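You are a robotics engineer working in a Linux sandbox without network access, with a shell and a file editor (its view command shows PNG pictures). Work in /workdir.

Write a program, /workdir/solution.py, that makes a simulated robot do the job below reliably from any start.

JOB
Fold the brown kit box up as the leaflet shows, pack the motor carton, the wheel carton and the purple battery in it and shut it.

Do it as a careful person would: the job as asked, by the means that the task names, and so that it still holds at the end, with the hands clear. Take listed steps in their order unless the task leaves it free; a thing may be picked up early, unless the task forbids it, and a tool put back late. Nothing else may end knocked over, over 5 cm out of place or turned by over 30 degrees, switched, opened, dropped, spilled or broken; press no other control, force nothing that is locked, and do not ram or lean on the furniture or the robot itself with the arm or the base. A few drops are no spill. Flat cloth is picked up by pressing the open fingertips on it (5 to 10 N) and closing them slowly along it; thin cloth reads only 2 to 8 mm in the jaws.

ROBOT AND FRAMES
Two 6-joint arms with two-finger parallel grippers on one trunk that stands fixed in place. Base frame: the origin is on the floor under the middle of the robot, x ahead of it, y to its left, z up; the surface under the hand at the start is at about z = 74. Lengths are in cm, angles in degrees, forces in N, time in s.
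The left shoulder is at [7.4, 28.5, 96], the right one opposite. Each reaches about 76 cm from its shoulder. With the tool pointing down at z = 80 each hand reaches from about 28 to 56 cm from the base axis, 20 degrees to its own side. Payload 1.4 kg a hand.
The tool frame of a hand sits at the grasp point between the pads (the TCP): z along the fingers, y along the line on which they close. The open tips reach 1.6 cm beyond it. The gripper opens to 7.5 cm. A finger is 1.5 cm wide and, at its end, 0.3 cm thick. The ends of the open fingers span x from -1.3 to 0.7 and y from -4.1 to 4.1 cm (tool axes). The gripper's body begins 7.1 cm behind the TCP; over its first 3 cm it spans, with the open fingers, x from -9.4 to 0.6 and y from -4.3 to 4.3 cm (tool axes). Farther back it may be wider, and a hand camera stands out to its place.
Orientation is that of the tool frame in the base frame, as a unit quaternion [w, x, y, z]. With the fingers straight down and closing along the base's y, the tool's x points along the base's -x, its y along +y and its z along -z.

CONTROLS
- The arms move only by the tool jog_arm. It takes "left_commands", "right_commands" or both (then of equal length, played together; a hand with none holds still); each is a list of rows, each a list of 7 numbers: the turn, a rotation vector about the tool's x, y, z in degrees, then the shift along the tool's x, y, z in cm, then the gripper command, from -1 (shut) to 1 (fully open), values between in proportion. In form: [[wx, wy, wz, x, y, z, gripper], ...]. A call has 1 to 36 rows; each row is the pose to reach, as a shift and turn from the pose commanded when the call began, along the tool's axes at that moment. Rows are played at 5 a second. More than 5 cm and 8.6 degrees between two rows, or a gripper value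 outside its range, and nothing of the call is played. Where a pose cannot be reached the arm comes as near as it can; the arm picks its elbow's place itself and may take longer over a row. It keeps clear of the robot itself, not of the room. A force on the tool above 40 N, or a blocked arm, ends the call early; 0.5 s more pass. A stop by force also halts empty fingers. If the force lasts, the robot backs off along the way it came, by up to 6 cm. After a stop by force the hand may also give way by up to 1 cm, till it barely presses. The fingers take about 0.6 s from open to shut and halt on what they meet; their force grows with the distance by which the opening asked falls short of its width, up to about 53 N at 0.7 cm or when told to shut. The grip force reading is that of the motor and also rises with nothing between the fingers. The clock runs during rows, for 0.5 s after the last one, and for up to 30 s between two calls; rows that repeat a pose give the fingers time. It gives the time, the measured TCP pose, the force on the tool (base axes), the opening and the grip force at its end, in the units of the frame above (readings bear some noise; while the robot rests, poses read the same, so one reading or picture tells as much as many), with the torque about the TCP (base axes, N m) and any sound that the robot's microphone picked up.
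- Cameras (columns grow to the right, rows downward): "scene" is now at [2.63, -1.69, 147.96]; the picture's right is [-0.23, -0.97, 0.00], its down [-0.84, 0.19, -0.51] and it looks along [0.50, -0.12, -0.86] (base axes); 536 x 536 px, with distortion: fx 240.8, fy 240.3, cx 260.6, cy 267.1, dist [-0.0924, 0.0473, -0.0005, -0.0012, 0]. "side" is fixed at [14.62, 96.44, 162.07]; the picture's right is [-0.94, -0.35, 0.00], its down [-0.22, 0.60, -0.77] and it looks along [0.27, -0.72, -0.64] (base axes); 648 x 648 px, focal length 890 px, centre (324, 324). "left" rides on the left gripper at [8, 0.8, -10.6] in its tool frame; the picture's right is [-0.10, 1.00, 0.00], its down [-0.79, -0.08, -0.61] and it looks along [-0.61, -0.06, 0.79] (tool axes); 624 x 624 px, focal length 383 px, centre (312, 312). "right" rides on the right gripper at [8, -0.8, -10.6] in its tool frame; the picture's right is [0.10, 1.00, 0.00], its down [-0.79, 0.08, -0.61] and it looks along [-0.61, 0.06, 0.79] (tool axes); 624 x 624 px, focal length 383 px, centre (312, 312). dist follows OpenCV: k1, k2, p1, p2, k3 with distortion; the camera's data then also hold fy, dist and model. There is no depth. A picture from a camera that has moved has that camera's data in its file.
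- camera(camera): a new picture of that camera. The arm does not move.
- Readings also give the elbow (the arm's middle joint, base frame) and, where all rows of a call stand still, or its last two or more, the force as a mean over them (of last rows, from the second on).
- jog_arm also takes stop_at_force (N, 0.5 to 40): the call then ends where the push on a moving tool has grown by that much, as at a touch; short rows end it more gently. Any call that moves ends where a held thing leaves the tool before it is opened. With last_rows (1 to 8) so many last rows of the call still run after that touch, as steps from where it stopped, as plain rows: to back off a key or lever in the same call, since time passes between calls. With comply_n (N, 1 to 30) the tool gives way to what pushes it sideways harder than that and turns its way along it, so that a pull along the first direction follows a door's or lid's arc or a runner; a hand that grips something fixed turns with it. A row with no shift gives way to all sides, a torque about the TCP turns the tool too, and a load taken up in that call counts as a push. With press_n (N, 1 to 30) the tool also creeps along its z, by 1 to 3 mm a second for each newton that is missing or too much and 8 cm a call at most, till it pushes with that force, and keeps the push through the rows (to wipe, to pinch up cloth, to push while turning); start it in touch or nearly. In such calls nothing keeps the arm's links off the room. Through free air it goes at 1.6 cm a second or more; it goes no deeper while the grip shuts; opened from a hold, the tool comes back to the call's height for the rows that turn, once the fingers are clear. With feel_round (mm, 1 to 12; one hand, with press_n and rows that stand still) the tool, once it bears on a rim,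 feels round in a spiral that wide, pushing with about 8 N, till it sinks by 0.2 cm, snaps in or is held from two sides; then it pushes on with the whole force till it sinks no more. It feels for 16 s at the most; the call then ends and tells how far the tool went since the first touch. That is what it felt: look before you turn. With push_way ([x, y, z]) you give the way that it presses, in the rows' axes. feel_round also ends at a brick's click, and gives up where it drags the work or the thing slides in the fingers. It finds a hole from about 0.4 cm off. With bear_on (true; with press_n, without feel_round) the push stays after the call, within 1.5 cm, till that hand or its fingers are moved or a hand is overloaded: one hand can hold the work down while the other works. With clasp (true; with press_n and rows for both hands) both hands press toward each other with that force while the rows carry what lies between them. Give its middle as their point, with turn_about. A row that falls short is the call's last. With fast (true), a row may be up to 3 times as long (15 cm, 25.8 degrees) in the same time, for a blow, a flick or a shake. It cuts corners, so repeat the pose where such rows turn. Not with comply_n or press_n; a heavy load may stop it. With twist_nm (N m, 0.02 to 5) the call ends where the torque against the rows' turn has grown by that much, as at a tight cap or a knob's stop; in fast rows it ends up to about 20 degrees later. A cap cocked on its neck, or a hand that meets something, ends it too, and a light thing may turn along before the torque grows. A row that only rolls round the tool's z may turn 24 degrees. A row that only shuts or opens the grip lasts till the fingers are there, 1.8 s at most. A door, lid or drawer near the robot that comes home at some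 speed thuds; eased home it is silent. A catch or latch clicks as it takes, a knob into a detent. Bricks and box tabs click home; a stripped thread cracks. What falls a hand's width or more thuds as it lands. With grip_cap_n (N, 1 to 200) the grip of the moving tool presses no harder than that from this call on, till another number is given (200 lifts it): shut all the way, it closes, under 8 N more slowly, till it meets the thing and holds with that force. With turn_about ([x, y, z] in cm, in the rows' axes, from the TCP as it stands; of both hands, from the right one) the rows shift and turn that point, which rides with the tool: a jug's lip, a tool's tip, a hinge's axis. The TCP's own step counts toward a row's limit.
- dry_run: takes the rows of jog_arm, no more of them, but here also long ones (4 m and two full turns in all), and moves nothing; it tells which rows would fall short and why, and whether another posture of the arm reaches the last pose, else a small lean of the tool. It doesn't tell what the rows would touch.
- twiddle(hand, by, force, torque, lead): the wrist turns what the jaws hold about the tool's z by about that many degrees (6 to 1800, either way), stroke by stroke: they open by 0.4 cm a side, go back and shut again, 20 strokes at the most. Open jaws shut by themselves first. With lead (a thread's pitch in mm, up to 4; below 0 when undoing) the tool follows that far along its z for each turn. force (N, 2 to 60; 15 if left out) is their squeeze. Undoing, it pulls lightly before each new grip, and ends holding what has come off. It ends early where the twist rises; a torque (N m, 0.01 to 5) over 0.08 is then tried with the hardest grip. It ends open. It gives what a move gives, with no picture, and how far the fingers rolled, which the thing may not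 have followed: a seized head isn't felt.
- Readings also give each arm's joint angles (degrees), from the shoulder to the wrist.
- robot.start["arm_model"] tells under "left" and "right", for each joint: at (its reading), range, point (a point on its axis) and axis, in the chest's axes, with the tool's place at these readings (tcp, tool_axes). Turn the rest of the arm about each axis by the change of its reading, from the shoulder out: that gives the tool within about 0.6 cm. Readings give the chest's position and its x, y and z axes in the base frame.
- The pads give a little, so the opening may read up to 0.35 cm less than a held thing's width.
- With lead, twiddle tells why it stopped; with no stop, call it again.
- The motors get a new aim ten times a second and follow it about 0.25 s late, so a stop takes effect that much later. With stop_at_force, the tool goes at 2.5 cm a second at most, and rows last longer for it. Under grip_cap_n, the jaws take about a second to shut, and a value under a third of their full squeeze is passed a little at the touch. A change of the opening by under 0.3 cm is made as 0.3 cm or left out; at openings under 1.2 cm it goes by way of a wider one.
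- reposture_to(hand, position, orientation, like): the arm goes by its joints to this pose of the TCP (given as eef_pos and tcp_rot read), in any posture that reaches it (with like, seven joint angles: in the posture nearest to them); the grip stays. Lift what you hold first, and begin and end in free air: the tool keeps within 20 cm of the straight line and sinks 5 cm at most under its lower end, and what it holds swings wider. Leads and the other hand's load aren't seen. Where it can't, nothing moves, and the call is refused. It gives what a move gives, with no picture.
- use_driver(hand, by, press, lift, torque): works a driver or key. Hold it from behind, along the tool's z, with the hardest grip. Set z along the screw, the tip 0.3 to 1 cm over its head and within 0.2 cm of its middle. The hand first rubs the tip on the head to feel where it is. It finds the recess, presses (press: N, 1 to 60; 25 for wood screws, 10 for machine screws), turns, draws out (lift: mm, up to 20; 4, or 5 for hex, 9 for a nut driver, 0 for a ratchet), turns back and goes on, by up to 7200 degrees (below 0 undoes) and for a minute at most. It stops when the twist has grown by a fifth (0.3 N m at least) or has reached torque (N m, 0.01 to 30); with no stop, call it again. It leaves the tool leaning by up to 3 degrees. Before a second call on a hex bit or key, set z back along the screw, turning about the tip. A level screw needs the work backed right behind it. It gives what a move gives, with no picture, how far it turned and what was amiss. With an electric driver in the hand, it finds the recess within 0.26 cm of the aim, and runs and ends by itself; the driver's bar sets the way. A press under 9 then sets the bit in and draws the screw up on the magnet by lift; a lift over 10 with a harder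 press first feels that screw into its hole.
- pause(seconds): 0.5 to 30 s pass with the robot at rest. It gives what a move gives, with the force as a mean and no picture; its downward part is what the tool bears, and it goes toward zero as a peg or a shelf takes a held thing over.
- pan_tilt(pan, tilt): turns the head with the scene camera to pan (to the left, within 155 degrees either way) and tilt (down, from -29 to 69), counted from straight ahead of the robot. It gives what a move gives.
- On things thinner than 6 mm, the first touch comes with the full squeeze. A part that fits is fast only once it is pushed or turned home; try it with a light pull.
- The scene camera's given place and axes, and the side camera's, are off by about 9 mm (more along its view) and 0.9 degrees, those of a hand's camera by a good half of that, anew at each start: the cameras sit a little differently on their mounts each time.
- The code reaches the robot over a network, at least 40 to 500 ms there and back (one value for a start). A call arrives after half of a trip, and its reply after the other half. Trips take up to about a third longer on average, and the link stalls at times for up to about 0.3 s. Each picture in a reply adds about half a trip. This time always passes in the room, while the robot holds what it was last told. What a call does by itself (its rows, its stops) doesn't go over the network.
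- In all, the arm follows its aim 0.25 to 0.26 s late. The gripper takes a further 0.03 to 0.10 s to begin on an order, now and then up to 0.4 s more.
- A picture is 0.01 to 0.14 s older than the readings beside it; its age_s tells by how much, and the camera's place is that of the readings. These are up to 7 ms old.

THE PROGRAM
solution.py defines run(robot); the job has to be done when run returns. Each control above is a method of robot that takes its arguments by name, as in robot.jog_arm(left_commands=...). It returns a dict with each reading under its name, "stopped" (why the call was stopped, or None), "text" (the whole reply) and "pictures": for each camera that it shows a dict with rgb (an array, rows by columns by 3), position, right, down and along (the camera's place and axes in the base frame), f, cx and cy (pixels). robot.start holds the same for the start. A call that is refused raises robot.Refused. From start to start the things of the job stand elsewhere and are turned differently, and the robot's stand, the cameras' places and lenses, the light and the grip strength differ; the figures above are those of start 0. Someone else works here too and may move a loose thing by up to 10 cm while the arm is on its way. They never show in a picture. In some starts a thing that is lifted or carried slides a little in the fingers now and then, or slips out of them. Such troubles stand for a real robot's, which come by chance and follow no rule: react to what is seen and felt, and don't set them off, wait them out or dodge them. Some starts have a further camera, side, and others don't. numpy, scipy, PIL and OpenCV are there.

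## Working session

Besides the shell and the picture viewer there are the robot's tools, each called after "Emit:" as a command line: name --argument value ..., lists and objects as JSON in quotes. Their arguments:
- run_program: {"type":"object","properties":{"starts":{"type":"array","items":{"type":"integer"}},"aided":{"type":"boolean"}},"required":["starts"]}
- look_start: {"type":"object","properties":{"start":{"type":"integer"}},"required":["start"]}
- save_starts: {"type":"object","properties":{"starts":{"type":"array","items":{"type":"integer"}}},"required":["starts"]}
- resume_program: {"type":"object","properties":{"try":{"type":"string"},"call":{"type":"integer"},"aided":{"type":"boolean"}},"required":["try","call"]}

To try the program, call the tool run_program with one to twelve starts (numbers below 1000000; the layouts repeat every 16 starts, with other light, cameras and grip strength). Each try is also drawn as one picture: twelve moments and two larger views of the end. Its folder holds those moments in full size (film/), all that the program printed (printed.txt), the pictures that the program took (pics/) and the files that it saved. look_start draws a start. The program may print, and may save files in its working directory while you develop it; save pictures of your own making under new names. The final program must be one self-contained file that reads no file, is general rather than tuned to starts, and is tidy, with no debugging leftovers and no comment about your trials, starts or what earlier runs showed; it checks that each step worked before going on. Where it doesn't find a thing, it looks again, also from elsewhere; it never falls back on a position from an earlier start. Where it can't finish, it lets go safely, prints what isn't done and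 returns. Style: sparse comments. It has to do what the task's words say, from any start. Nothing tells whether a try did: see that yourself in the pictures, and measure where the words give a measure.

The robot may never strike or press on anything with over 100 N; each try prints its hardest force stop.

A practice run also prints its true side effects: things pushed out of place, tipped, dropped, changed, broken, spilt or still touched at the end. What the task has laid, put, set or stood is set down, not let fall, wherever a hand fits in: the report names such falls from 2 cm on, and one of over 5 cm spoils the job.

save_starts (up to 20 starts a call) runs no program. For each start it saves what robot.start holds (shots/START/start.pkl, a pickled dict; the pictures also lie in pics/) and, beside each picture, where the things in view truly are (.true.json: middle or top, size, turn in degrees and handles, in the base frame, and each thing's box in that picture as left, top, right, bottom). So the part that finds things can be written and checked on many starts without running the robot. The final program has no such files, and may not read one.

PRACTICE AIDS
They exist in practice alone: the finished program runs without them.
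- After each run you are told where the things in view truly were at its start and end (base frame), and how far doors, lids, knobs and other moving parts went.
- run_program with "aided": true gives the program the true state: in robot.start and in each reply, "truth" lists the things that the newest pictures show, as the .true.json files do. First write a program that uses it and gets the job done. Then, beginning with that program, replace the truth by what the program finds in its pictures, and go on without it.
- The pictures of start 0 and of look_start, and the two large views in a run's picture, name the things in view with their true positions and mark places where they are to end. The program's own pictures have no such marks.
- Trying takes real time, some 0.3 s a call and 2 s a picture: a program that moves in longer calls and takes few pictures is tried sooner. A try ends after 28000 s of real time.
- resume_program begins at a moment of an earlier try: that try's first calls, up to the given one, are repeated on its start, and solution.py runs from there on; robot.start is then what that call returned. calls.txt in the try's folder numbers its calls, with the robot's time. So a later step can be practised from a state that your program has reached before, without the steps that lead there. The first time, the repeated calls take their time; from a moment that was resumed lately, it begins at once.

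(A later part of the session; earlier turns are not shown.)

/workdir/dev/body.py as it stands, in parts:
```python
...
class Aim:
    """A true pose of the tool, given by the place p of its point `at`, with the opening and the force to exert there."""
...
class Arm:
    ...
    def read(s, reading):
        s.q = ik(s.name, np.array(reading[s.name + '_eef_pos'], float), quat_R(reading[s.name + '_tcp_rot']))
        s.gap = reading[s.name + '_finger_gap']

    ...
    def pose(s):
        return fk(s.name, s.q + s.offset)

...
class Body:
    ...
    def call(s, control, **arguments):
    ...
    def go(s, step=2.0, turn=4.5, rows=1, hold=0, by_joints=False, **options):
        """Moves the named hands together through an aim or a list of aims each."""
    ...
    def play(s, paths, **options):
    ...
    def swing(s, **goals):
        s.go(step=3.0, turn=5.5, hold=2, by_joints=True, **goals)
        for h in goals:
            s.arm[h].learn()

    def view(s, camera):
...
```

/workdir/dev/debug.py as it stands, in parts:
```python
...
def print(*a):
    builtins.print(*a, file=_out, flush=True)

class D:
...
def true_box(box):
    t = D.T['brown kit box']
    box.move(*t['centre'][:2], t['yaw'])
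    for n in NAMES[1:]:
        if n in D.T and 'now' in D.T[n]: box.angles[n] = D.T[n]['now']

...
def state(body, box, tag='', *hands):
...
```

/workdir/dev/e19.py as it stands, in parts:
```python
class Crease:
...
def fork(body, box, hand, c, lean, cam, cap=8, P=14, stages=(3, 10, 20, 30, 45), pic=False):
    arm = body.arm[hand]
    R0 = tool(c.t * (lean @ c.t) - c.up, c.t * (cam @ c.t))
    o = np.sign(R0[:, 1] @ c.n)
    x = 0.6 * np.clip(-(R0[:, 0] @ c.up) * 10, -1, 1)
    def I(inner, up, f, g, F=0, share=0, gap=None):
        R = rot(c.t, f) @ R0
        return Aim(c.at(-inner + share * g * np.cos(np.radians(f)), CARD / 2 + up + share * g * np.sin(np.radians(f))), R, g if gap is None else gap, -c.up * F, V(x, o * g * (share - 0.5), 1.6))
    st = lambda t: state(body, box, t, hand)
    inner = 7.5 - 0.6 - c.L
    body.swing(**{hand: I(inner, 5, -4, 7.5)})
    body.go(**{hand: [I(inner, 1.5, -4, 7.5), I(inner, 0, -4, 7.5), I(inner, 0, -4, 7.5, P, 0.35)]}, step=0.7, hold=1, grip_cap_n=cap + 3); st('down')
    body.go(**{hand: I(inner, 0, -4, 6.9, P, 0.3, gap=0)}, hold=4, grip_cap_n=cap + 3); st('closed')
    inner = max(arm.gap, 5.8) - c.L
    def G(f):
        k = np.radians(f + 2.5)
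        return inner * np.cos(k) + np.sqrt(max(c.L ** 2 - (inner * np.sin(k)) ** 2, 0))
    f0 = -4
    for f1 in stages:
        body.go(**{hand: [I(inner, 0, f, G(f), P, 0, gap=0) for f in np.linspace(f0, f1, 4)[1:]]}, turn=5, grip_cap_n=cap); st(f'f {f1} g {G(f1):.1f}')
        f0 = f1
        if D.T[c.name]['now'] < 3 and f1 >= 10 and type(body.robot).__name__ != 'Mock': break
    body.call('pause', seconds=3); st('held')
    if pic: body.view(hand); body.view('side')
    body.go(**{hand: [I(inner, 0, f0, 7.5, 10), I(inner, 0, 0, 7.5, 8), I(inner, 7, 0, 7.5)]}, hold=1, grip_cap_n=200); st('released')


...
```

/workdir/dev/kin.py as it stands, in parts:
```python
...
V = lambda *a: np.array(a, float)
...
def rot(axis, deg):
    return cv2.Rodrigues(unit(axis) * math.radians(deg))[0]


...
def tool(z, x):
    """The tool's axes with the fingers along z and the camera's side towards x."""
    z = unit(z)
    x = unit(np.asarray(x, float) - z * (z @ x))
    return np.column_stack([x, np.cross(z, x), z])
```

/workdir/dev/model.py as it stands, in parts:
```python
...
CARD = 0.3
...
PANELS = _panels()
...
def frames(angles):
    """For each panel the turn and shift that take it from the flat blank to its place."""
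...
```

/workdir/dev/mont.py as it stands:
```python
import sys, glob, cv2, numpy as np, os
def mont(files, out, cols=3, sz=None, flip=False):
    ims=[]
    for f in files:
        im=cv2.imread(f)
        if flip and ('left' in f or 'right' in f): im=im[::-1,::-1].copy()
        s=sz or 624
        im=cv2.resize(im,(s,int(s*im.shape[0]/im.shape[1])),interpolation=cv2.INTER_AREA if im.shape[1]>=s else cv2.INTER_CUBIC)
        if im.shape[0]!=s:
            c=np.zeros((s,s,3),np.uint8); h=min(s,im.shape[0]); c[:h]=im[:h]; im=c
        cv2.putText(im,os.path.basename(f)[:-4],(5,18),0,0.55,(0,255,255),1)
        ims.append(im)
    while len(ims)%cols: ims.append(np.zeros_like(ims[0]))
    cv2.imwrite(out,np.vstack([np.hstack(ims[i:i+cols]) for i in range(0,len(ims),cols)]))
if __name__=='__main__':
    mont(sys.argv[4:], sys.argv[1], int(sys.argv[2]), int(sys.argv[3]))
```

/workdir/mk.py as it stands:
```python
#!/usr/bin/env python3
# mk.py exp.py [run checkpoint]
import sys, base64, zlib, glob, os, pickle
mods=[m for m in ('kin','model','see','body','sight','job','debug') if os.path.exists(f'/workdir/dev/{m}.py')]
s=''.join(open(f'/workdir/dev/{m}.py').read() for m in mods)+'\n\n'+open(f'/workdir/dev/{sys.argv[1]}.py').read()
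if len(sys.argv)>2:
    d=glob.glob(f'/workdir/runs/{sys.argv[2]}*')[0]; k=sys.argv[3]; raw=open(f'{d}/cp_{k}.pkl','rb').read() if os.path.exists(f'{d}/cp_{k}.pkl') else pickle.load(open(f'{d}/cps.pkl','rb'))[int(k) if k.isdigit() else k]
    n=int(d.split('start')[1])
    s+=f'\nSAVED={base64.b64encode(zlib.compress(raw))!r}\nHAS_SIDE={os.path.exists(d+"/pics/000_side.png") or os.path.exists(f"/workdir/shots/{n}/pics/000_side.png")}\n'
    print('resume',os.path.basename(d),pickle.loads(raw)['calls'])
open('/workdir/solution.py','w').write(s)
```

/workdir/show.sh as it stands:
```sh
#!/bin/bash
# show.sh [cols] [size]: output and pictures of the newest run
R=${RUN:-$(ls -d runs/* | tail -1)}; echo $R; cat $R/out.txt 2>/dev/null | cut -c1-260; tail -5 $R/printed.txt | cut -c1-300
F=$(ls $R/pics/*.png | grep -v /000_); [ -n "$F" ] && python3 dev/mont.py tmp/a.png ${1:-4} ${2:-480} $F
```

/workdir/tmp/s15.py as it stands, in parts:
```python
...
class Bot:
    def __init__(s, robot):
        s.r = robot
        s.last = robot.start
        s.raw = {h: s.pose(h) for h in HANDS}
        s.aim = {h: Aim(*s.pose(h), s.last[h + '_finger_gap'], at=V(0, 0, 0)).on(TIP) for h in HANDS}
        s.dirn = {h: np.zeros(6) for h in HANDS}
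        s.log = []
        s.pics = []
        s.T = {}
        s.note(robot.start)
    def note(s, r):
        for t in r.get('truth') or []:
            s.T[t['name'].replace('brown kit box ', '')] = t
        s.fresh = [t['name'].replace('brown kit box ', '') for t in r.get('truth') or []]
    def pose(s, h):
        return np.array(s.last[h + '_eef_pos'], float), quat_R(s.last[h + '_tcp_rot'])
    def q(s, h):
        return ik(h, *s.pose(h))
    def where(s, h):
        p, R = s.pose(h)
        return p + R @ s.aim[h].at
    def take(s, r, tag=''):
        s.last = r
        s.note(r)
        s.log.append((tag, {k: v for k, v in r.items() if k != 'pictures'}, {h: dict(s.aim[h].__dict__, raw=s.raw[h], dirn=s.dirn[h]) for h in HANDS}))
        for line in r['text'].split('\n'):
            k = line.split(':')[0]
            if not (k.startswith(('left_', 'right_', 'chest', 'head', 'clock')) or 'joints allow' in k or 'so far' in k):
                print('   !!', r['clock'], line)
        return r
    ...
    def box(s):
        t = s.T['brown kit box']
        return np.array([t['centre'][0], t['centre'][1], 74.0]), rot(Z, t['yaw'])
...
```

Emit:
resume_program --try "020_start3" --call 29 --aided true

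```text
start 3: the program ran to its end; ended at 156 s after 26 calls; force stops 0; side effects: none; picture: runs/032_start3/film.png
truly, at the start (base frame, cm): brown kit box middle [38.3, 10.3, 74.1], turned 4.0 degrees; motor carton middle [39.7, -20.1, 75.9], turned 8.0 degrees; brown kit box inside top [38.3, 10.5, 74.3], turned 4.0 degrees; wheel carton middle [40.4, -27.6, 75.6], turned 8.0 degrees; purple battery middle [41.2, -35.0, 75.2], turned 3.0 degrees; brown kit box left front ear middle [27.5, -1.6, 74.1], turned to -0.0 degrees (shut 90.0, open 0.0); brown kit box left side middle [26.8, 9.6, 74.1], turned to 0.0 degrees (shut 90.0, open 0.0); blue parts tray middle [40.4, -27.6, 74.6], turned 6.0 degrees; brown kit box front wall middle [39.0, -0.7, 74.1], turned to -0.0 degrees (shut 90.0, open 0.0); brown kit box wall top middle [39.1, -3.5, 74.1], turned to -0.0 degrees (shut 90.0, open 0.0); brown kit box inner wall middle [39.3, -6.1, 74.1], turned to 0.0 degrees (shut 90.0, open 0.0); brown kit box left back ear middle [26.1, 20.6, 74.1], turned to 0.0 degrees (shut 90.0, open 0.0); brown kit box back wall middle [37.6, 21.4, 74.1], turned to -0.0 degrees (shut 90.0, open 0.0); brown kit box right front ear middle [50.5, -0.2, 74.1], turned to -0.0 degrees (shut 90.0, open 0.0); brown kit box right side middle [49.8, 11.1, 74.1], turned to 0.0 degrees (shut 90.0, open 0.0); brown kit box left lid wing middle [26.4, 31.6, 74.1], turned to 0.0 degrees (shut 90.0, open 0.0)
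truly, at the end (base frame, cm): brown kit box middle [37.2, 12.6, 74.2], turned 5.0 degrees; motor carton middle [39.7, -20.1, 75.9], turned 8.0 degrees; brown kit box inside top [37.2, 12.7, 74.3], turned 5.0 degrees; wheel carton middle [40.4, -27.6, 75.6], turned 8.0 degrees; purple battery middle [41.2, -35.0, 75.2], turned 3.0 degrees; brown kit box inner wall middle [38.6, -3.9, 74.2], turned to 1.1 degrees (shut 90.0, open 0.0); brown kit box wall top middle [38.4, -1.2, 74.2], turned to 0.5 degrees (shut 90.0, open 0.0); brown kit box front wall middle [38.1, 1.5, 74.2], turned to -0.1 degrees (shut 90.0, open 0.0); brown kit box right front ear middle [49.7, 2.3, 74.2], turned to 0.0 degrees (shut 90.0, open 0.0); brown kit box left front ear middle [26.6, 0.4, 74.2], turned to 0.1 degrees (shut 90.0, open 0.0); brown kit box right side middle [48.8, 13.5, 74.2], turned to 0.4 degrees (shut 90.0, open 0.0); blue parts tray middle [40.4, -27.6, 74.6], turned 6.0 degrees; brown kit box left side middle [25.7, 11.6, 74.2], turned to 0.1 degrees (shut 90.0, open 0.0); brown kit box back wall middle [36.3, 23.6, 74.1], turned to 0.0 degrees (shut 90.0, open 0.0); box leaflet middle [68.8, 8.3, 87.3], turned -87.0 degrees; brown kit box right back ear middle [47.8, 24.5, 74.2], turned to 0.0 degrees (shut 90.0, open 0.0)
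truly, parts that move: brown kit box left front ear turns from 90 (shut) to 0 (open) degrees: -0 at the start, -0 to 0.1 on the way, 0.1 at the end; brown kit box left side turns from 90 (shut) to 0 (open) degrees: 0 at the start, 0 to 0.1 on the way, 0.1 at the end; brown kit box front wall turns from 90 (shut) to 0 (open) degrees: -0 at the start, -0.1 to 0.1 on the way, -0.1 at the end; brown kit box wall top turns from 90 (shut) to 0 (open) degrees: -0 at the start, -0 to 1.1 on the way, 0.5 at the end; brown kit box inner wall turns from 90 (shut) to 0 (open) degrees: 0 at the start, -0.3 to 1.1 on the way, 1.1 at the end; brown kit box left back ear turns from 90 (shut) to 0 (open) degrees: 0 at the start, 0 to 0 on the way, 0 at the end; brown kit box back wall turns from 90 (shut) to 0 (open) degrees: -0 at the start, -0.1 to -0 on the way, 0 at the end; brown kit box right front ear turns from 90 (shut) to 0 (open) degrees: -0 at the start, -0 to -0 on the way, 0 at the end
```

```bash
cd /workdir && ./show.sh 2 600
```

```text
runs/032_start3
[32 96s] down: box 0.0 0.0 0.1 y0 t0 |  | l 9.5,0.8,0.0 e -0.2,-0.2,-0.1 F 0,1,-13 g 7.5/0
[33 97s] closed: box 0.2 -0.0 0.1 y0 t0 |  | l 9.7,0.6,0.0 e 0.6,-0.4,-0.1 F -0,1,-13 g 5.9/7
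[34 99s] f 30 g 5.7: box 0.2 -0.0 0.1 y0 t0 |  | l 7.4,0.7,-0.3 e -0.7,-0.3,-0.6 F 0,1,-13 g 4.2/0
[35 101s] held: box 0.3 0.3 0.1 y0 t0 |  | l 6.5,1.2,-0.9 e -1.6,0.2,-1.2 F -1,1,-11 g 1.1/0
[36 105s] released: box 0.3 0.3 0.1 y0 t0 |  | l 8.0,1.1,7.0 e 0.0,0.1,-0.3 F -0,-0,1 g 7.5/0
[38 112s] down: box 0.0 0.0 0.1 y0 t0 |  | l 8.4,23.1,-0.0 e 0.0,0.1,-0.2 F -0,-1,-13 g 7.5/0
[39 113s] closed: box 0.1 0.1 0.2 y0 t0 | RLW 1 | l 8.5,23.1,-0.0 e 0.6,0.1,-0.2 F -1,-1,-11 g 5.7/8
[40 115s] f 30 g 5.4: box -1.0 -0.1 0.2 y1 t0 |  | l 4.8,23.1,-0.2 e -2.0,0.1,-0.5 F 3,-0,-18 g 4.0/0
[41 117s] held: box -0.8 -0.1 0.2 y0 t0 |  | l 4.1,23.0,-0.8 e -2.7,-0.0,-1.1 F 2,-0,-14 g 1.3/0
[42 120s] released: box -0.8 -0.1 0.2 y0 t0 |  | l 6.8,23.2,7.2 e -0.0,0.2,-0.1 F -0,-1,0 g 7.5/0
[44 129s] down: box 0.0 0.0 0.2 y0 t0 |  | l -0.2,29.6,0.0 e -0.2,0.2,-0.1 F -0,1,-12 g 7.4/0
[45 131s] closed: box 0.0 0.2 0.2 y0 t0 |  | l -0.1,29.5,-0.0 e -0.1,0.7,-0.2 F 0,0,-12 g 6.2/8
[46 133s] f 30 g 5.7: box 0.1 -0.0 0.2 y0 t0 | FLAP 1 | l -0.0,27.7,-0.1 e -0.0,0.2,-0.4 F -0,-2,-10 g 4.6/0
[47 134s] held: box 0.1 -0.0 0.2 y0 t0 | FLAP 1 | l -0.0,27.7,-0.1 e -0.0,0.2,-0.4 F -0,-2,-10 g 4.6/0
[48 138s] released: box 0.1 -0.0 0.2 y0 t0 | FLAP 1 | l 0.2,27.5,7.2 e 0.2,-0.0,-0.1 F -0,0,0 g 7.5/0
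[50 146s] down: box 0.0 0.0 0.2 y0 t0 |  | l -0.3,-14.5,0.3 e -0.3,-0.2,0.2 F 0,0,-14 g 7.5/0
[51 148s] closed: box -0.0 -0.2 0.2 y0 t0 |  | l -0.1,-14.6,0.3 e -0.1,-0.9,0.1 F 0,1,-14 g 6.2/9
[52 150s] f 30 g 6.0: box -0.6 2.3 0.2 y1 t0 | IW 1 WT 1 | l -1.0,-11.3,0.0 e -1.0,1.2,-0.3 F 0,-1,-13 g 4.9/0
[53 152s] held: box -0.6 2.3 0.2 y1 t0 | IW 1 WT 1 | l -1.0,-11.3,0.0 e -1.0,1.2,-0.3 F 0,-1,-13 g 4.9/0
[54 155s] released: box -0.5 2.2 0.2 y1 t0 | IW 1 | l 0.4,-12.5,7.1 e 0.4,-0.1,-0.2 F -1,-0,-2 g 7.5/0
```

```bash
cd /workdir && python3 - <<'EOF'
s=open('dev/e19.py').read()
a=s.index("    f0 = -4\n"); b=s.index("def exp")
s=s[:a]+'''    log = []
    for f in np.arange(-2, 40, 2.0):
        body.play({hand: [I(inner, 0, f, G(f), P, 0, gap=0)]}, grip_cap_n=cap)
        a = D.T[c.name]['now'] + (D.T['inner wall']['now'] if c.name == 'wall top' else 0)
        fr = np.degrees(np.arcsin(o * arm.pose()[1][:, 1] @ c.up))
        log.append(f"{fr:.1f}:{a:.1f}/{arm.gap:.2f}/{D.last[hand + '_gripper_force']:.0f}")
        if f == 4 and stages:
            for k in range(3):
                body.call('pause', seconds=4); log.append(f"({D.T[c.name]['now']:.1f})")
        if a < 3 and f >= 4 and type(body.robot).__name__ != 'Mock': break
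    print(c.name, cap, ' '.join(log))
    body.go(**{hand: [I(inner, 0, f, 7.5, 10), I(inner, 0, 0, 7.5, 8), I(inner, 7, 0, 7.5)]}, hold=1, grip_cap_n=200); st('released')


def exp(body, box):
    body.view('side'); true_box(box)
    for cap, creep in ((8, 1), (4, 0), (14, 0), (22, 0)):
        true_box(box)
        fork(body, box, 'left', Crease(box, 'lid flap', 0, 3.95), V(0.1, 0, 0), -X, cap=cap, stages=creep)
    for cap, creep in ((8, 1), (14, 0)):
        true_box(box)
        fork(body, box, 'left', Crease(box, 'right side', 1, 4.8), V(0, -0.3, 0), Y, cap=cap, stages=creep)
'''
s=s.replace("grip_cap_n=cap + 3","grip_cap_n=11").replace("; st('down')","").replace("; st('closed')","")
open('dev/e21.py','w').write(s)
EOF
./mk.py e21 020_start3 cal && python3 dev/mock.py 3
```

```text
resume 020_start3 29
mock ok 182
```

Emit:
resume_program --try "020_start3" --call 29 --aided true

```text
start 3: the program ran to its end; ended at 259 s after 100 calls; force stops 0; side effects: none; picture: runs/033_start3/film.png
truly, at the start (base frame, cm): brown kit box middle [38.3, 10.3, 74.1], turned 4.0 degrees; motor carton middle [39.7, -20.1, 75.9], turned 8.0 degrees; brown kit box inside top [38.3, 10.5, 74.3], turned 4.0 degrees; wheel carton middle [40.4, -27.6, 75.6], turned 8.0 degrees; purple battery middle [41.2, -35.0, 75.2], turned 3.0 degrees; brown kit box left front ear middle [27.5, -1.6, 74.1], turned to -0.0 degrees (shut 90.0, open 0.0); brown kit box left side middle [26.8, 9.6, 74.1], turned to 0.0 degrees (shut 90.0, open 0.0); blue parts tray middle [40.4, -27.6, 74.6], turned 6.0 degrees; brown kit box front wall middle [39.0, -0.7, 74.1], turned to -0.0 degrees (shut 90.0, open 0.0); brown kit box wall top middle [39.1, -3.5, 74.1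], turned to -0.0 degrees (shut 90.0, open 0.0); brown kit box inner wall middle [39.3, -6.1, 74.1], turned to 0.0 degrees (shut 90.0, open 0.0); brown kit box left back ear middle [26.1, 20.6, 74.1], turned to 0.0 degrees (shut 90.0, open 0.0); brown kit box back wall middle [37.6, 21.4, 74.1], turned to -0.0 degrees (shut 90.0, open 0.0); brown kit box right front ear middle [50.5, -0.2, 74.1], turned to -0.0 degrees (shut 90.0, open 0.0); brown kit box right side middle [49.8, 11.1, 74.1], turned to 0.0 degrees (shut 90.0, open 0.0); brown kit box left lid wing middle [26.4, 31.6, 74.1], turned to 0.0 degrees (shut 90.0, open 0.0)
truly, at the end (base frame, cm): brown kit box middle [38.5, 8.7, 74.2], turned 4.0 degrees; motor carton middle [39.7, -20.1, 75.9], turned 8.0 degrees; brown kit box inside top [38.5, 8.9, 74.3], turned 4.0 degrees; wheel carton middle [40.4, -27.6, 75.6], turned 8.0 degrees; purple battery middle [41.2, -35.0, 75.2], turned 3.0 degrees; brown kit box right side middle [50.1, 9.5, 74.2], turned to 0.1 degrees (shut 90.0, open 0.0); brown kit box right back ear middle [49.3, 20.5, 74.2], turned to 0.1 degrees (shut 90.0, open 0.0); brown kit box right front ear middle [50.8, -1.7, 74.2], turned to 0.1 degrees (shut 90.0, open 0.0); brown kit box back wall middle [37.8, 19.7, 74.2], turned to -0.0 degrees (shut 90.0, open 0.0); box leaflet middle [68.8, 8.3, 87.3], turned -87.0 degrees; brown kit box front wall middle [39.3, -2.4, 74.2], turned to 0.1 degrees (shut 90.0, open 0.0); brown kit box wall top middle [39.5, -5.1, 74.2], turned to 0.0 degrees (shut 90.0, open 0.0); brown kit box right lid wing middle [47.6, 31.3, 74.2], turned to 0.2 degrees (shut 90.0, open 0.0); brown kit box inner wall middle [39.7, -7.8, 74.2], turned to 0.0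 degrees (shut 90.0, open 0.0); brown kit box left side middle [27.0, 7.9, 74.2], turned to 0.0 degrees (shut 90.0, open 0.0); brown kit box lid middle [37.1, 30.3, 74.1], turned to 0.0 degrees (shut 90.0, open 0.0)
truly, parts that move: brown kit box left front ear turns from 90 (shut) to 0 (open) degrees: -0 at the start, -0 to -0 on the way, -0 at the end; brown kit box left side turns from 90 (shut) to 0 (open) degrees: 0 at the start, 0 to 0 on the way, 0 at the end; brown kit box front wall turns from 90 (shut) to 0 (open) degrees: -0 at the start, -0 to 0.1 on the way, 0.1 at the end; brown kit box wall top turns from 90 (shut) to 0 (open) degrees: -0 at the start, -0 to -0 on the way, 0 at the end; brown kit box inner wall turns from 90 (shut) to 0 (open) degrees: 0 at the start, 0 to 0 on the way, 0 at the end; brown kit box left back ear turns from 90 (shut) to 0 (open) degrees: 0 at the start, 0 to 0 on the way, 0 at the end; brown kit box back wall turns from 90 (shut) to 0 (open) degrees: -0 at the start, -0.1 to 0.1 on the way, -0 at the end; brown kit box right front ear turns from 90 (shut) to 0 (open) degrees: -0 at the start, -0 to 0.1 on the way, 0.1 at the end
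```

```bash
cd /workdir && cat $(ls -d runs/* | tail -1)/out.txt
```

```text
lid flap 8 -1.3:0.4/5.94/9 0.7:3.8/5.94/9 2.7:6.7/5.92/8 4.5:9.6/5.90/7 (9.7) (9.8) (9.9) 6.3:12.3/5.87/6 8.3:15.1/5.85/5 10.0:0.1/4.58/0
[44 121s] released: box 0.0 0.5 0.2 y0 t0 |  | l 0.1,27.7,7.0 e 0.1,0.1,-0.3 F -0,-1,1 g 7.5/0
lid flap 4 -1.2:1.2/5.54/5 0.4:3.6/5.52/5 2.3:6.5/5.52/4 4.2:8.9/5.50/4 6.2:11.8/5.50/3 8.1:5.3/5.48/1 9.4:0.9/3.52/0
[55 138s] released: box 0.0 0.4 0.2 y0 t0 | FLAP 1 | l -0.1,27.8,7.1 e -0.1,0.0,-0.2 F -0,-0,1 g 7.5/0
lid flap 14 -1.4:1.3/5.65/9 0.7:4.4/5.65/9 2.1:6.6/5.63/8 5.2:10.5/4.97/7 7.7:12.4/4.07/7 10.0:12.8/3.59/13 12.1:14.8/3.59/13 13.8:16.6/3.59/12 15.4:18.2/3.56/11 17.3:20.1/3.56/11 18.8:21.5/3.54/11 20.3:23.1/3.54/10 22.3:25.1/3.54/10 24.4:27.2/3.54/10 26.1:29.1/3.54/10 28.6:31.4/3.54/10 30.1:33.0/3.54/10 32.2:35.2/3.54/10 34.0:36.9/3.54/10 35.8:38.8/3.54/10 38.1:41.1/3.54/10
[80 170s] released: box 0.1 -0.9 0.1 y0 t0 | FLAP 16 | l -0.0,27.9,7.2 e -0.0,0.0,-0.1 F 0,-0,-1 g 7.5/0
lid flap 22 0.0:21.3/4.00/3 1.9:23.5/3.59/20 3.5:25.1/3.59/20 5.5:27.4/3.59/20 7.6:29.5/3.56/20 9.7:34.2/3.19/17 11.5:37.3/3.01/19 13.9:40.5/2.88/19 16.1:43.3/2.82/18 17.6:45.1/2.79/18 19.7:48.3/2.68/18 21.9:51.7/2.55/18 23.5:53.4/2.55/18 25.4:55.4/2.55/18 28.0:58.4/2.51/18 29.3:60.1/2.49/18 31.5:64.2/2.31/19 33.6:71.5/1.94/17 35.4:77.1/1.69/19 37.2:83.4/1.47/19 39.0:90.7/1.25/20
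[105 207s] released: box -0.1 -1.7 0.1 y0 t0 | FLAP 47 | l -0.1,27.7,7.2 e -0.1,-0.1,-0.1 F -0,0,2 g 7.5/0
right side 8 -1.5:1.1/6.14/7 0.2:3.4/6.14/7 2.0:5.9/6.12/7 3.9:8.2/6.12/6 (8.5) (8.6) (8.6) 5.8:10.7/6.09/5 7.9:0.0/5.96/0
[118 240s] released: box 0.2 -0.0 0.1 y0 t0 |  | l 8.0,0.8,7.1 e 0.2,-0.2,-0.2 F -0,0,-0 g 7.5/0
right side 14 -1.8:0.8/5.87/9 -0.1:3.0/5.87/9 3.5:5.7/4.60/12 5.0:7.0/4.53/10 6.9:8.9/4.53/9 8.6:10.7/4.51/8 10.5:0.1/3.04/0
[129 259s] released: box -0.2 0.1 0.2 y0 t0 |  | l 7.8,1.2,6.9 e -0.1,0.2,-0.4 F -0,0,5 g 7.5/0
```

```bash
cd /workdir && cat > dev/e22.py <<'EOF'
class Crease:
    def __init__(s, box, name, at, length):
        parent, hinge, _ = PANELS[name]
        R, t = frames(box.angles)[parent]
        n = V(*hinge[2:], 0)
        s.o = box.at(R @ (V(hinge[0], hinge[1], CARD / 2) + abs(np.cross(n, Z)) * at) + t)
        s.n, s.up, s.L, s.name = box.R @ R @ n, box.R @ R @ Z, length, name
        s.t = np.cross(s.n, s.up)

    def at(s, out, up):
        return s.o + s.n * out + s.up * up


def fork(body, box, hand, c, lean, cam, P=14, inward=3, top=40, rate=3, pic=False):
    arm = body.arm[hand]
    R0 = tool(c.t * (lean @ c.t) - c.up, c.t * (cam @ c.t))
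    o = np.sign(R0[:, 1] @ c.n)
    x = 0.6 * np.clip(-(R0[:, 0] @ c.up) * 10, -1, 1)
    def I(inner, up, f, g, F=0, share=0, gap=None, side=0):
        R = rot(c.t, f) @ R0
        return Aim(c.at(-inner + share * g * np.cos(np.radians(f)), CARD / 2 + up + share * g * np.sin(np.radians(f))), R, g if gap is None else gap, -c.up * F - c.n * side, V(x, o * g * (share - 0.5), 1.6))
    st = lambda t: state(body, box, t, hand)
    inner = 7.5 - 0.6 - c.L
    body.swing(**{hand: I(inner, 5, -4, 7.5)})
    body.go(**{hand: [I(inner, 1.5, -4, 7.5), I(inner, 0, -4, 7.5), I(inner, 0, -4, 7.5, P, 0.35), I(inner - 0.2, 0, -4, 6.7, P, 0.3, 6.25, inward)]}, step=0.7, hold=2); st('closed')
    def G(f, inner):
        k = np.radians(f + 2.5)
        return inner * np.cos(k) + np.sqrt(max(c.L ** 2 - (inner * np.sin(k)) ** 2, 0))
    path = []
    for k, f in enumerate(np.arange(-2, top, rate)):
        i = max(inner - 0.2 - 0.3 * (k + 1), 0)
        path.append(I(i, 0, f, G(f, i), P, 0, G(f, i) - 0.45, inward))
    body.play({hand: path[:8]}); st('part')
    body.play({hand: path[8:]}); st('top')
    body.call('pause', seconds=2)
    if pic: body.view(hand)
    body.go(**{hand: [I(0, 0, f, c.L + 1.5, 8), I(0, 4, f, 7.5), I(0, 7, 0, 7.5)]}, hold=1); st('released')


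def exp(body, box):
    body.view('side'); true_box(box)
    fork(body, box, 'left', Crease(box, 'right side', 1, 4.8), V(0, -0.3, 0), Y)
    true_box(box)
    fork(body, box, 'left', Crease(box, 'right lid wing', 23, 3.95), V(0, -0.3, 0), Y)
    true_box(box)
    fork(body, box, 'left', Crease(box, 'lid flap', 0, 3.95), V(0.1, 0, 0), -X)
    true_box(box)
    fork(body, box, 'left', Crease(box, 'wall top', 0, 5.15), V(0.1, 0, 0), -X)
    body.view('side')
EOF
./mk.py e22 020_start3 cal && python3 dev/mock.py 3
```

```text
resume 020_start3 29
mock ok 67
```

Emit:
resume_program --try "020_start3" --call 29 --aided true

```text
start 3: the program ran to its end; ended at 169 s after 26 calls; force stops 0; side effects: none; picture: runs/034_start3/film.png
truly, at the start (base frame, cm): brown kit box middle [38.3, 10.3, 74.1], turned 4.0 degrees; motor carton middle [39.7, -20.1, 75.9], turned 8.0 degrees; brown kit box inside top [38.3, 10.5, 74.3], turned 4.0 degrees; wheel carton middle [40.4, -27.6, 75.6], turned 8.0 degrees; purple battery middle [41.2, -35.0, 75.2], turned 3.0 degrees; brown kit box left front ear middle [27.5, -1.6, 74.1], turned to -0.0 degrees (shut 90.0, open 0.0); brown kit box left side middle [26.8, 9.6, 74.1], turned to 0.0 degrees (shut 90.0, open 0.0); blue parts tray middle [40.4, -27.6, 74.6], turned 6.0 degrees; brown kit box front wall middle [39.0, -0.7, 74.1], turned to -0.0 degrees (shut 90.0, open 0.0); brown kit box wall top middle [39.1, -3.5, 74.1], turned to -0.0 degrees (shut 90.0, open 0.0); brown kit box inner wall middle [39.3, -6.1, 74.1], turned to 0.0 degrees (shut 90.0, open 0.0); brown kit box left back ear middle [26.1, 20.6, 74.1], turned to 0.0 degrees (shut 90.0, open 0.0); brown kit box back wall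 middle [37.6, 21.4, 74.1], turned to -0.0 degrees (shut 90.0, open 0.0); brown kit box right front ear middle [50.5, -0.2, 74.1], turned to -0.0 degrees (shut 90.0, open 0.0); brown kit box right side middle [49.8, 11.1, 74.1], turned to 0.0 degrees (shut 90.0, open 0.0); brown kit box left lid wing middle [26.4, 31.6, 74.1], turned to 0.0 degrees (shut 90.0, open 0.0)
truly, at the end (base frame, cm): brown kit box middle [37.5, 11.1, 74.2], turned 3.0 degrees; motor carton middle [39.7, -20.1, 75.9], turned 8.0 degrees; brown kit box inside top [37.5, 11.3, 74.3], turned 3.0 degrees; wheel carton middle [40.4, -27.6, 75.6], turned 8.0 degrees; purple battery middle [41.2, -35.0, 75.2], turned 3.0 degrees; brown kit box inner wall middle [38.4, -5.4, 74.6], turned to 9.4 degrees (shut 90.0, open 0.0); brown kit box wall top middle [38.3, -2.7, 74.2], turned to 0.6 degrees (shut 90.0, open 0.0); brown kit box front wall middle [38.1, 0.0, 74.2], turned to -0.1 degrees (shut 90.0, open 0.0); brown kit box right front ear middle [49.7, 0.5, 74.2], turned to 0.1 degrees (shut 90.0, open 0.0); brown kit box left front ear middle [26.6, -0.8, 74.2], turned to 0.1 degrees (shut 90.0, open 0.0); blue parts tray middle [40.4, -27.6, 74.6], turned 6.0 degrees; brown kit box right side middle [49.1, 11.7, 74.2], turned to 0.2 degrees (shut 90.0, open 0.0); brown kit box left side middle [26.0, 10.4, 74.2], turned to 0.1 degrees (shut 90.0, open 0.0); brown kit box back wall middle [36.9, 22.1, 74.1], turned to 0.0 degrees (shut 90.0, open 0.0); brown kit box right back ear middle [48.4, 22.7, 74.2], turned to 0.1 degrees (shut 90.0, open 0.0); brown kit box left back ear middle [25.4, 21.4, 74.2], turned to 0.0 degrees (shut 90.0, open 0.0)
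truly, parts that move: brown kit box left front ear turns from 90 (shut) to 0 (open) degrees: -0 at the start, -0 to 0.1 on the way, 0.1 at the end; brown kit box left side turns from 90 (shut) to 0 (open) degrees: 0 at the start, 0 to 0.1 on the way, 0.1 at the end; brown kit box front wall turns from 90 (shut) to 0 (open) degrees: -0 at the start, -0.2 to 0.1 on the way, -0.1 at the end; brown kit box wall top turns from 90 (shut) to 0 (open) degrees: -0 at the start, -0 to 14.1 on the way, 0.6 at the end; brown kit box inner wall turns from 90 (shut) to 0 (open) degrees: 0 at the start, 0 to 27.1 on the way, 9.4 at the end; brown kit box left back ear turns from 90 (shut) to 0 (open) degrees: 0 at the start, 0 to 0 on the way, 0 at the end; brown kit box back wall turns from 90 (shut) to 0 (open) degrees: -0 at the start, -0.1 to 0.2 on the way, 0 at the end; brown kit box right front ear turns from 90 (shut) to 0 (open) degrees: -0 at the start, -0 to 0.1 on the way, 0.1 at the end
```

```bash
cd /workdir && cat $(ls -d runs/* | tail -1)/out.txt
```

```text
[32 96s] closed: box 0.0 0.0 0.1 y0 t0 |  | l 9.5,0.6,-0.0 e 0.2,-0.4,-0.2 F -3,1,-13 g 6.3/1
[33 99s] part: box -0.5 0.1 0.1 y0 t0 |  | l 8.1,0.8,-0.0 e -1.0,-0.2,-0.3 F -3,0,-12 g 4.4/0
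[34 101s] top: box -0.5 0.1 0.1 y0 t0 |  | l 8.0,0.8,-0.2 e -1.1,-0.2,-0.5 F -3,0,-11 g 4.3/0
[36 108s] released: box -0.7 0.2 0.1 y-1 t0 |  | l 9.3,1.0,7.3 e 0.2,-0.0,0.0 F -0,-0,0 g 7.5/0
[38 115s] closed: box 0.1 -0.0 0.2 y0 t0 |  | l 8.3,23.0,-0.0 e 0.4,0.0,-0.2 F -3,-0,-10 g 6.2/0
[39 118s] part: box 0.0 0.0 0.2 y0 t0 | RLW 1 | l 6.6,23.2,-0.1 e -1.7,0.2,-0.4 F -2,-0,-12 g 3.7/0
[40 120s] top: box 0.0 0.0 0.2 y0 t0 | RLW 1 | l 6.4,23.1,-0.6 e -2.3,0.1,-0.9 F 2,0,-20 g 3.5/0
[42 127s] released: box 0.0 0.0 0.2 y0 t0 | RLW 1 | l 8.9,23.2,7.2 e 0.2,0.2,-0.1 F -0,-1,1 g 7.5/0
[44 136s] closed: box 0.0 0.1 0.2 y0 t0 | RLW 1 | l -0.2,29.5,-0.0 e -0.2,0.5,-0.2 F 0,-3,-12 g 6.3/3
[45 139s] part: box -0.0 -0.5 0.2 y0 t0 | RLW 1 | l 0.0,28.5,-0.0 e 0.0,-0.9,-0.3 F 0,-3,-8 g 3.8/0
[46 141s] top: box -0.0 -0.5 0.2 y0 t0 | RLW 1 | l 0.0,28.5,-0.0 e 0.0,-1.2,-0.3 F 1,-0,-15 g 3.4/0
[48 148s] released: box -0.0 -0.5 0.1 y0 t0 | RLW 1 | l -0.0,29.7,7.3 e -0.0,-0.0,-0.0 F -0,0,2 g 7.5/0
[50 157s] closed: box -0.0 -0.1 0.1 y0 t0 |  | l -0.1,-14.7,0.2 e -0.1,-0.8,0.1 F 0,4,-13 g 6.3/1
[51 160s] part: box 0.0 0.4 0.2 y0 t0 | IW 12 WT 10 | l -0.1,-13.3,0.2 e -0.1,0.2,-0.1 F 0,4,-11 g 4.8/4
[52 162s] top: box 0.0 0.4 0.2 y0 t0 | IW 27 WT 14 | l -0.2,-13.2,0.1 e -0.2,0.3,-0.2 F 0,5,-10 g 4.7/0
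[54 168s] released: box -0.0 1.1 0.2 y0 t0 | IW 9 WT 1 | l 0.2,-13.6,7.4 e 0.2,-0.1,0.1 F -0,-0,-0 g 7.3/0
```

```bash
cd /workdir && python3 - <<'EOF'
s=open('dev/e22.py').read()
s=s.replace("""I(inner, 0, -4, 7.5, P, 0.35), I(inner - 0.2, 0, -4, 6.7, P, 0.3, 6.25, inward)]}, step=0.7, hold=2); st('closed')""",
"""I(inner, 0, -4, 7.5, P, 0.2, side=inward)]}, step=0.7, hold=1)
    body.go(**{hand: I(inner, 0, -4, 6.8, P, 0.2, 0, inward)}, hold=4, grip_cap_n=9); st('closed')
    inner = max(arm.gap, 5.5) + 0.35 - c.L""")
s=s.replace("i = max(inner - 0.2 - 0.3 * (k + 1), 0)","i = max(inner - 0.3 * (k + 1), 0)")
s=s.replace("body.play({hand: path[:8]}); st('part')","body.play({hand: path[:4]}, grip_cap_n=200); st('part')\n    body.play({hand: path[4:8]}); st('part')")
s=s.replace("inward=3","inward=4")
open('dev/e22.py','w').write(s)
EOF
./mk.py e22 020_start3 cal && python3 dev/mock.py 3
```

```text
resume 020_start3 29
mock ok 74
```

Emit:
resume_program --try "020_start3" --call 29 --aided true

```text
start 3: the program ran to its end; ended at 176 s after 34 calls; force stops 0; side effects: none; picture: runs/035_start3/film.png
truly, at the start (base frame, cm): brown kit box middle [38.3, 10.3, 74.1], turned 4.0 degrees; motor carton middle [39.7, -20.1, 75.9], turned 8.0 degrees; brown kit box inside top [38.3, 10.5, 74.3], turned 4.0 degrees; wheel carton middle [40.4, -27.6, 75.6], turned 8.0 degrees; purple battery middle [41.2, -35.0, 75.2], turned 3.0 degrees; brown kit box left front ear middle [27.5, -1.6, 74.1], turned to -0.0 degrees (shut 90.0, open 0.0); brown kit box left side middle [26.8, 9.6, 74.1], turned to 0.0 degrees (shut 90.0, open 0.0); blue parts tray middle [40.4, -27.6, 74.6], turned 6.0 degrees; brown kit box front wall middle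 [39.0, -0.7, 74.1], turned to -0.0 degrees (shut 90.0, open 0.0); brown kit box wall top middle [39.1, -3.5, 74.1], turned to -0.0 degrees (shut 90.0, open 0.0); brown kit box inner wall middle [39.3, -6.1, 74.1], turned to 0.0 degrees (shut 90.0, open 0.0); brown kit box left back ear middle [26.1, 20.6, 74.1], turned to 0.0 degrees (shut 90.0, open 0.0); brown kit box back wall middle [37.6, 21.4, 74.1], turned to -0.0 degrees (shut 90.0, open 0.0); brown kit box right front ear middle [50.5, -0.2, 74.1], turned to -0.0 degrees (shut 90.0, open 0.0); brown kit box right side middle [49.8, 11.1, 74.1], turned to 0.0 degrees (shut 90.0, open 0.0); brown kit box left lid wing middle [26.4, 31.6, 74.1], turned to 0.0 degrees (shut 90.0, open 0.0)
truly, at the end (base frame, cm): brown kit box middle [37.4, 10.8, 74.2], turned 4.0 degrees; motor carton middle [39.7, -20.1, 75.9], turned 8.0 degrees; brown kit box inside top [37.3, 10.9, 74.3], turned 4.0 degrees; wheel carton middle [40.4, -27.6, 75.6], turned 8.0 degrees; purple battery middle [41.2, -35.0, 75.2], turned 3.0 degrees; brown kit box inner wall middle [38.6, -5.7, 74.6], turned to 10.5 degrees (shut 90.0, open 0.0); brown kit box wall top middle [38.4, -3.0, 74.2], turned to 0.6 degrees (shut 90.0, open 0.0); brown kit box front wall middle [38.2, -0.3, 74.2], turned to -0.1 degrees (shut 90.0, open 0.0); brown kit box right front ear middle [49.7, 0.4, 74.2], turned to -0.0 degrees (shut 90.0, open 0.0); brown kit box left front ear middle [26.7, -1.3, 74.2], turned to 0.1 degrees (shut 90.0, open 0.0); blue parts tray middle [40.4, -27.6, 74.6], turned 6.0 degrees; brown kit box right side middle [48.9, 11.6, 74.2], turned to 1.0 degrees (shut 90.0, open 0.0); brown kit box left side middle [25.8, 9.9,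 74.2], turned to 0.1 degrees (shut 90.0, open 0.0); brown kit box back wall middle [36.6, 21.8, 74.2], turned to 0.0 degrees (shut 90.0, open 0.0); brown kit box right back ear middle [48.1, 22.6, 74.2], turned to 0.1 degrees (shut 90.0, open 0.0); brown kit box left back ear middle [25.0, 20.9, 74.2], turned to 0.1 degrees (shut 90.0, open 0.0)
truly, parts that move: brown kit box left front ear turns from 90 (shut) to 0 (open) degrees: -0 at the start, -0 to 0.1 on the way, 0.1 at the end; brown kit box left side turns from 90 (shut) to 0 (open) degrees: 0 at the start, 0 to 0.1 on the way, 0.1 at the end; brown kit box front wall turns from 90 (shut) to 0 (open) degrees: -0 at the start, -0.2 to 0.1 on the way, -0.1 at the end; brown kit box wall top turns from 90 (shut) to 0 (open) degrees: -0 at the start, -0 to 12.5 on the way, 0.6 at the end; brown kit box inner wall turns from 90 (shut) to 0 (open) degrees: 0 at the start, 0 to 29 on the way, 10.5 at the end; brown kit box left back ear turns from 90 (shut) to 0 (open) degrees: 0 at the start, 0 to 0.1 on the way, 0.1 at the end; brown kit box back wall turns from 90 (shut) to 0 (open) degrees: -0 at the start, -0.1 to 0.1 on the way, 0 at the end; brown kit box right front ear turns from 90 (shut) to 0 (open) degrees: -0 at the start, -0 to -0 on the way, -0 at the end
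```

```bash
cd /workdir && cat $(ls -d runs/* | tail -1)/out.txt
```

```text
[33 97s] closed: box 0.1 -0.0 0.1 y0 t0 |  | l 8.5,0.6,0.1 e 0.1,-0.4,-0.1 F -4,1,-12 g 6.2/6
[34 100s] part: box -0.4 0.1 0.1 y-1 t0 | RS 1 | l 7.8,0.7,0.0 e -0.8,-0.3,-0.3 F -4,1,-13 g 4.8/0
[35 101s] part: box -0.4 0.1 0.1 y-1 t0 | RS 1 | l 7.8,0.7,-0.1 e -1.4,-0.3,-0.4 F -2,0,-16 g 4.3/0
[36 103s] top: box -0.4 0.1 0.1 y-1 t0 | RS 1 | l 7.5,0.8,-0.3 e -1.6,-0.2,-0.6 F -2,0,-13 g 4.3/0
[38 110s] released: box -0.6 0.2 0.1 y-1 t0 | RS 1 | l 9.3,0.8,7.3 e 0.2,-0.2,0.0 F -0,0,1 g 7.5/0
[41 119s] closed: box 0.1 -0.0 0.2 y0 t0 | RS 1 | l 7.3,23.1,-0.0 e 0.2,0.1,-0.2 F -4,-1,-11 g 6.1/9
[42 120s] part: box -0.4 -0.2 0.2 y2 t0 | RLW 1 RS 1 | l 6.3,23.2,-0.0 e -1.1,0.2,-0.4 F -4,-1,-13 g 4.7/0
[43 122s] part: box -0.3 -0.2 0.2 y2 t0 | RLW 1 RS 1 | l 6.3,23.2,-0.2 e -2.3,0.2,-0.5 F -2,-0,-15 g 3.8/0
[44 124s] top: box -0.3 -0.2 0.2 y1 t0 | RLW 1 RS 1 | l 5.8,23.1,-0.8 e -2.9,0.1,-1.1 F 3,-0,-23 g 3.4/0
[46 131s] released: box -0.3 -0.2 0.2 y1 t0 | RLW 1 RS 1 | l 8.7,23.1,7.3 e -0.0,0.1,0.0 F -0,-0,2 g 7.5/0
[49 141s] closed: box 0.0 0.2 0.2 y0 t0 | RLW 1 RS 1 | l -0.1,28.7,-0.0 e -0.1,0.5,-0.2 F 0,-4,-11 g 6.2/6
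[50 143s] part: box -0.0 -0.2 0.2 y0 t0 | FLAP 10 RLW 1 RS 1 | l -0.0,28.1,0.1 e -0.0,-0.2,-0.2 F 0,-5,-13 g 5.1/8
[51 145s] part: box -0.0 -0.6 0.2 y0 t0 | RLW 1 RS 1 | l -0.0,28.2,-0.0 e -0.0,-1.3,-0.3 F 0,-3,-12 g 3.6/0
[52 147s] top: box -0.0 -0.6 0.2 y0 t0 | RLW 1 RS 1 | l 0.0,28.2,-0.0 e 0.0,-1.5,-0.3 F 0,1,-18 g 3.6/0
[54 154s] released: box -0.0 -0.6 0.2 y0 t0 | RLW 1 RS 1 | l 0.0,29.8,7.2 e 0.0,0.0,-0.1 F -0,-0,0 g 7.5/0
[57 164s] closed: box 0.1 -0.1 0.2 y0 t0 | RS 1 | l -0.1,-13.6,0.3 e -0.1,-0.6,0.1 F -0,4,-14 g 6.1/11
[58 165s] part: box 0.1 0.5 0.2 y0 t0 | IW 6 WT 4 RS 1 | l -0.0,-13.0,0.3 e -0.0,0.3,-0.0 F 0,4,-14 g 4.9/3
[59 167s] part: box 0.1 0.5 0.1 y0 t0 | IW 13 WT 10 RS 1 | l -0.0,-13.0,0.2 e -0.0,0.4,-0.1 F 0,4,-12 g 4.8/10
[60 169s] top: box 0.1 0.5 0.1 y0 t0 | IW 29 WT 12 RS 1 | l -0.0,-13.0,0.1 e -0.0,0.5,-0.2 F 0,5,-11 g 4.7/6
[62 176s] released: box 0.1 1.1 0.2 y0 t0 | IW 10 WT 1 RS 1 | l 0.3,-13.6,7.4 e 0.3,-0.2,0.1 F -1,0,-3 g 7.3/0
```

```bash
cd /workdir && cat > dev/e23.py <<'EOF'
exec_src = None
class Crease:
    def __init__(s, box, name, at, length):
        parent, hinge, _ = PANELS[name]
        R, t = frames(box.angles)[parent]
        n = V(*hinge[2:], 0)
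        s.o = box.at(R @ (V(hinge[0], hinge[1], CARD / 2) + abs(np.cross(n, Z)) * at) + t)
        s.n, s.up, s.L, s.name = box.R @ R @ n, box.R @ R @ Z, length, name
        s.t = np.cross(s.n, s.up)

    def at(s, out, up):
        return s.o + s.n * out + s.up * up


def pad(c, lean, cam, f=-4):
    R = rot(c.t, f) @ tool(c.t * (lean @ c.t) - c.up, c.t * (cam @ c.t))
    o = np.sign(R[:, 1] @ c.n)
    x = 0.6 * np.clip(-(R[:, 0] @ c.up) * 10, -1, 1)
    def S(a, N=0, T=0, out=0, up=0, gap=7.5, down=0):
        co, si = np.cos(np.radians(a)), np.sin(np.radians(a))
        return Aim(c.at(c.L * co + 0.15 * si + out, c.L * si - 0.15 * co + up), R, gap, c.n * (-N * co - T * si) + c.up * (-N * si + T * co - down), V(x, o * gap / 2, 1.6))
    return S


def exp(body, box):
    body.view('side'); true_box(box)
    far = pad(Crease(box, 'right side', 0, 4.8), V(0, -0.3, 0), Y)
    near = pad(Crease(box, 'left side', 0, 4.8), V(0, 0.15, 0), -Y)
    both = lambda *L, **k: body.go(left=[far(**d) for d in L], right=[near(**d) for d in L], **k)
    st = lambda t: state(body, box, t, 'left', 'right')
    body.swing(left=far(0, out=0.7, up=5), right=near(0, out=0.7, up=5))
    both(dict(a=0, out=0.7, up=1.5), dict(a=0, out=0.7), dict(a=0, out=0.7, down=3), step=0.7, hold=1); st('down')
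    both(dict(a=0, down=3, gap=6.1, N=3), dict(a=0, down=3, gap=6.1, N=11), rows=3, hold=2); st('pressed')
    both(dict(a=0, gap=6.1, N=11), hold=1); st('unloaded')
    for a in (4, 8, 12, 18, 24, 32, 45, 60):
        both(dict(a=a, gap=6.1, N=np.interp(a, (0, 24, 60), (11, 10, 5)), T=np.interp(a, (0, 15, 60), (0, 1.2, 2.2))), rows=3); st(f'a {a}')
        if a >= 12 and max(D.T['left side']['now'], D.T['right side']['now']) < 3 and type(body.robot).__name__ != 'Mock': break
    body.view('side')
    both(dict(a=a, gap=6.1), dict(a=a, out=2), dict(a=a, out=2, up=5)); st('released')
EOF
./mk.py e23 020_start11 cal && python3 dev/mock.py 11
```

```text
resume 020_start11 29
mock ok 24
```

Emit:
resume_program --try "020_start11" --call 29 --aided true

```text
start 11: the program ran to its end; ended at 102 s after 10 calls; force stops 0; side effects: none; picture: runs/036_start11/film.png
truly, at the start (base frame, cm): brown kit box middle [38.7, 5.2, 74.1], turned 9.0 degrees; motor carton middle [48.6, -21.8, 75.9], turned -85.0 degrees; brown kit box inside top [38.7, 5.4, 74.3], turned 9.0 degrees; wheel carton middle [41.2, -22.2, 75.6], turned -85.0 degrees; purple battery middle [33.7, -22.6, 75.2], turned -90.0 degrees; blue parts tray middle [41.2, -22.2, 74.6], turned -87.0 degrees; brown kit box inner wall middle [41.3, -11.1, 74.1], turned to 0.0 degrees (shut 90.0, open 0.0); brown kit box left side middle [27.3, 3.4, 74.1], turned to 0.0 degrees (shut 90.0, open 0.0); brown kit box left front ear middle [29.0, -7.7, 74.1], turned to -0.0 degrees (shut 90.0, open 0.0); brown kit box wall top middle [40.9, -8.4, 74.1], turned to -0.0 degrees (shut 90.0, open 0.0); brown kit box front wall middle [40.4, -5.7, 74.1], turned to -0.0 degrees (shut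 90.0, open 0.0); brown kit box left back ear middle [25.6, 14.3, 74.1], turned to 0.0 degrees (shut 90.0, open 0.0); brown kit box back wall middle [37.0, 16.2, 74.1], turned to -0.0 degrees (shut 90.0, open 0.0); brown kit box right front ear middle [51.9, -4.1, 74.1], turned to -0.0 degrees (shut 90.0, open 0.0); brown kit box left lid wing middle [24.9, 25.3, 74.1], turned to 0.0 degrees (shut 90.0, open 0.0); brown kit box right side middle [50.1, 7.0, 74.1], turned to 0.0 degrees (shut 90.0, open 0.0)
truly, at the end (base frame, cm): brown kit box middle [38.4, 5.2, 74.2], turned 9.0 degrees; motor carton middle [48.6, -21.8, 75.9], turned -85.0 degrees; brown kit box inside top [38.4, 5.4, 74.3], turned 9.0 degrees; wheel carton middle [41.2, -22.2, 75.6], turned -85.0 degrees; purple battery middle [33.7, -22.6, 75.2], turned -90.0 degrees; brown kit box left side middle [27.0, 3.4, 74.2], turned to 0.0 degrees (shut 90.0, open 0.0); brown kit box right side middle [49.9, 7.0, 74.2], turned to -0.0 degrees (shut 90.0, open 0.0); brown kit box right front ear middle [51.6, -4.2, 74.2], turned to -0.0 degrees (shut 90.0, open 0.0); brown kit box left back ear middle [25.4, 14.3, 74.2], turned to -0.0 degrees (shut 90.0, open 0.0); brown kit box left front ear middle [28.7, -7.7, 74.2], turned to -0.0 degrees (shut 90.0, open 0.0); brown kit box right back ear middle [48.2, 17.8, 74.2], turned to 0.0 degrees (shut 90.0, open 0.0); brown kit box front wall middle [40.1, -5.8, 74.2], turned to -0.1 degrees (shut 90.0, open 0.0); brown kit box back wall middle [36.8, 16.1, 74.2], turned to -0.1 degrees (shut 90.0, open 0.0); brown kit box wall top middle [40.5, -8.5, 74.2], turned to -0.0 degrees (shut 90.0, open 0.0); box leaflet middle [69.7, 18.1, 87.3], turned -85.0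 degrees; brown kit box inner wall middle [40.9, -11.1, 74.2], turned to -0.0 degrees (shut 90.0, open 0.0)
truly, parts that move: brown kit box inner wall turns from 90 (shut) to 0 (open) degrees: 0 at the start, 0 to 0 on the way, -0 at the end; brown kit box left side turns from 90 (shut) to 0 (open) degrees: 0 at the start, 0 to 0 on the way, 0 at the end; brown kit box left front ear turns from 90 (shut) to 0 (open) degrees: -0 at the start, -0 to -0 on the way, -0 at the end; brown kit box wall top turns from 90 (shut) to 0 (open) degrees: -0 at the start, -0 to -0 on the way, -0 at the end; brown kit box front wall turns from 90 (shut) to 0 (open) degrees: -0 at the start, -0.1 to -0 on the way, -0.1 at the end; brown kit box left back ear turns from 90 (shut) to 0 (open) degrees: 0 at the start, 0 to 0 on the way, -0 at the end; brown kit box back wall turns from 90 (shut) to 0 (open) degrees: -0 at the start, -0.1 to -0 on the way, -0.1 at the end; brown kit box right front ear turns from 90 (shut) to 0 (open) degrees: -0 at the start, -0 to -0 on the way, -0 at the end
```

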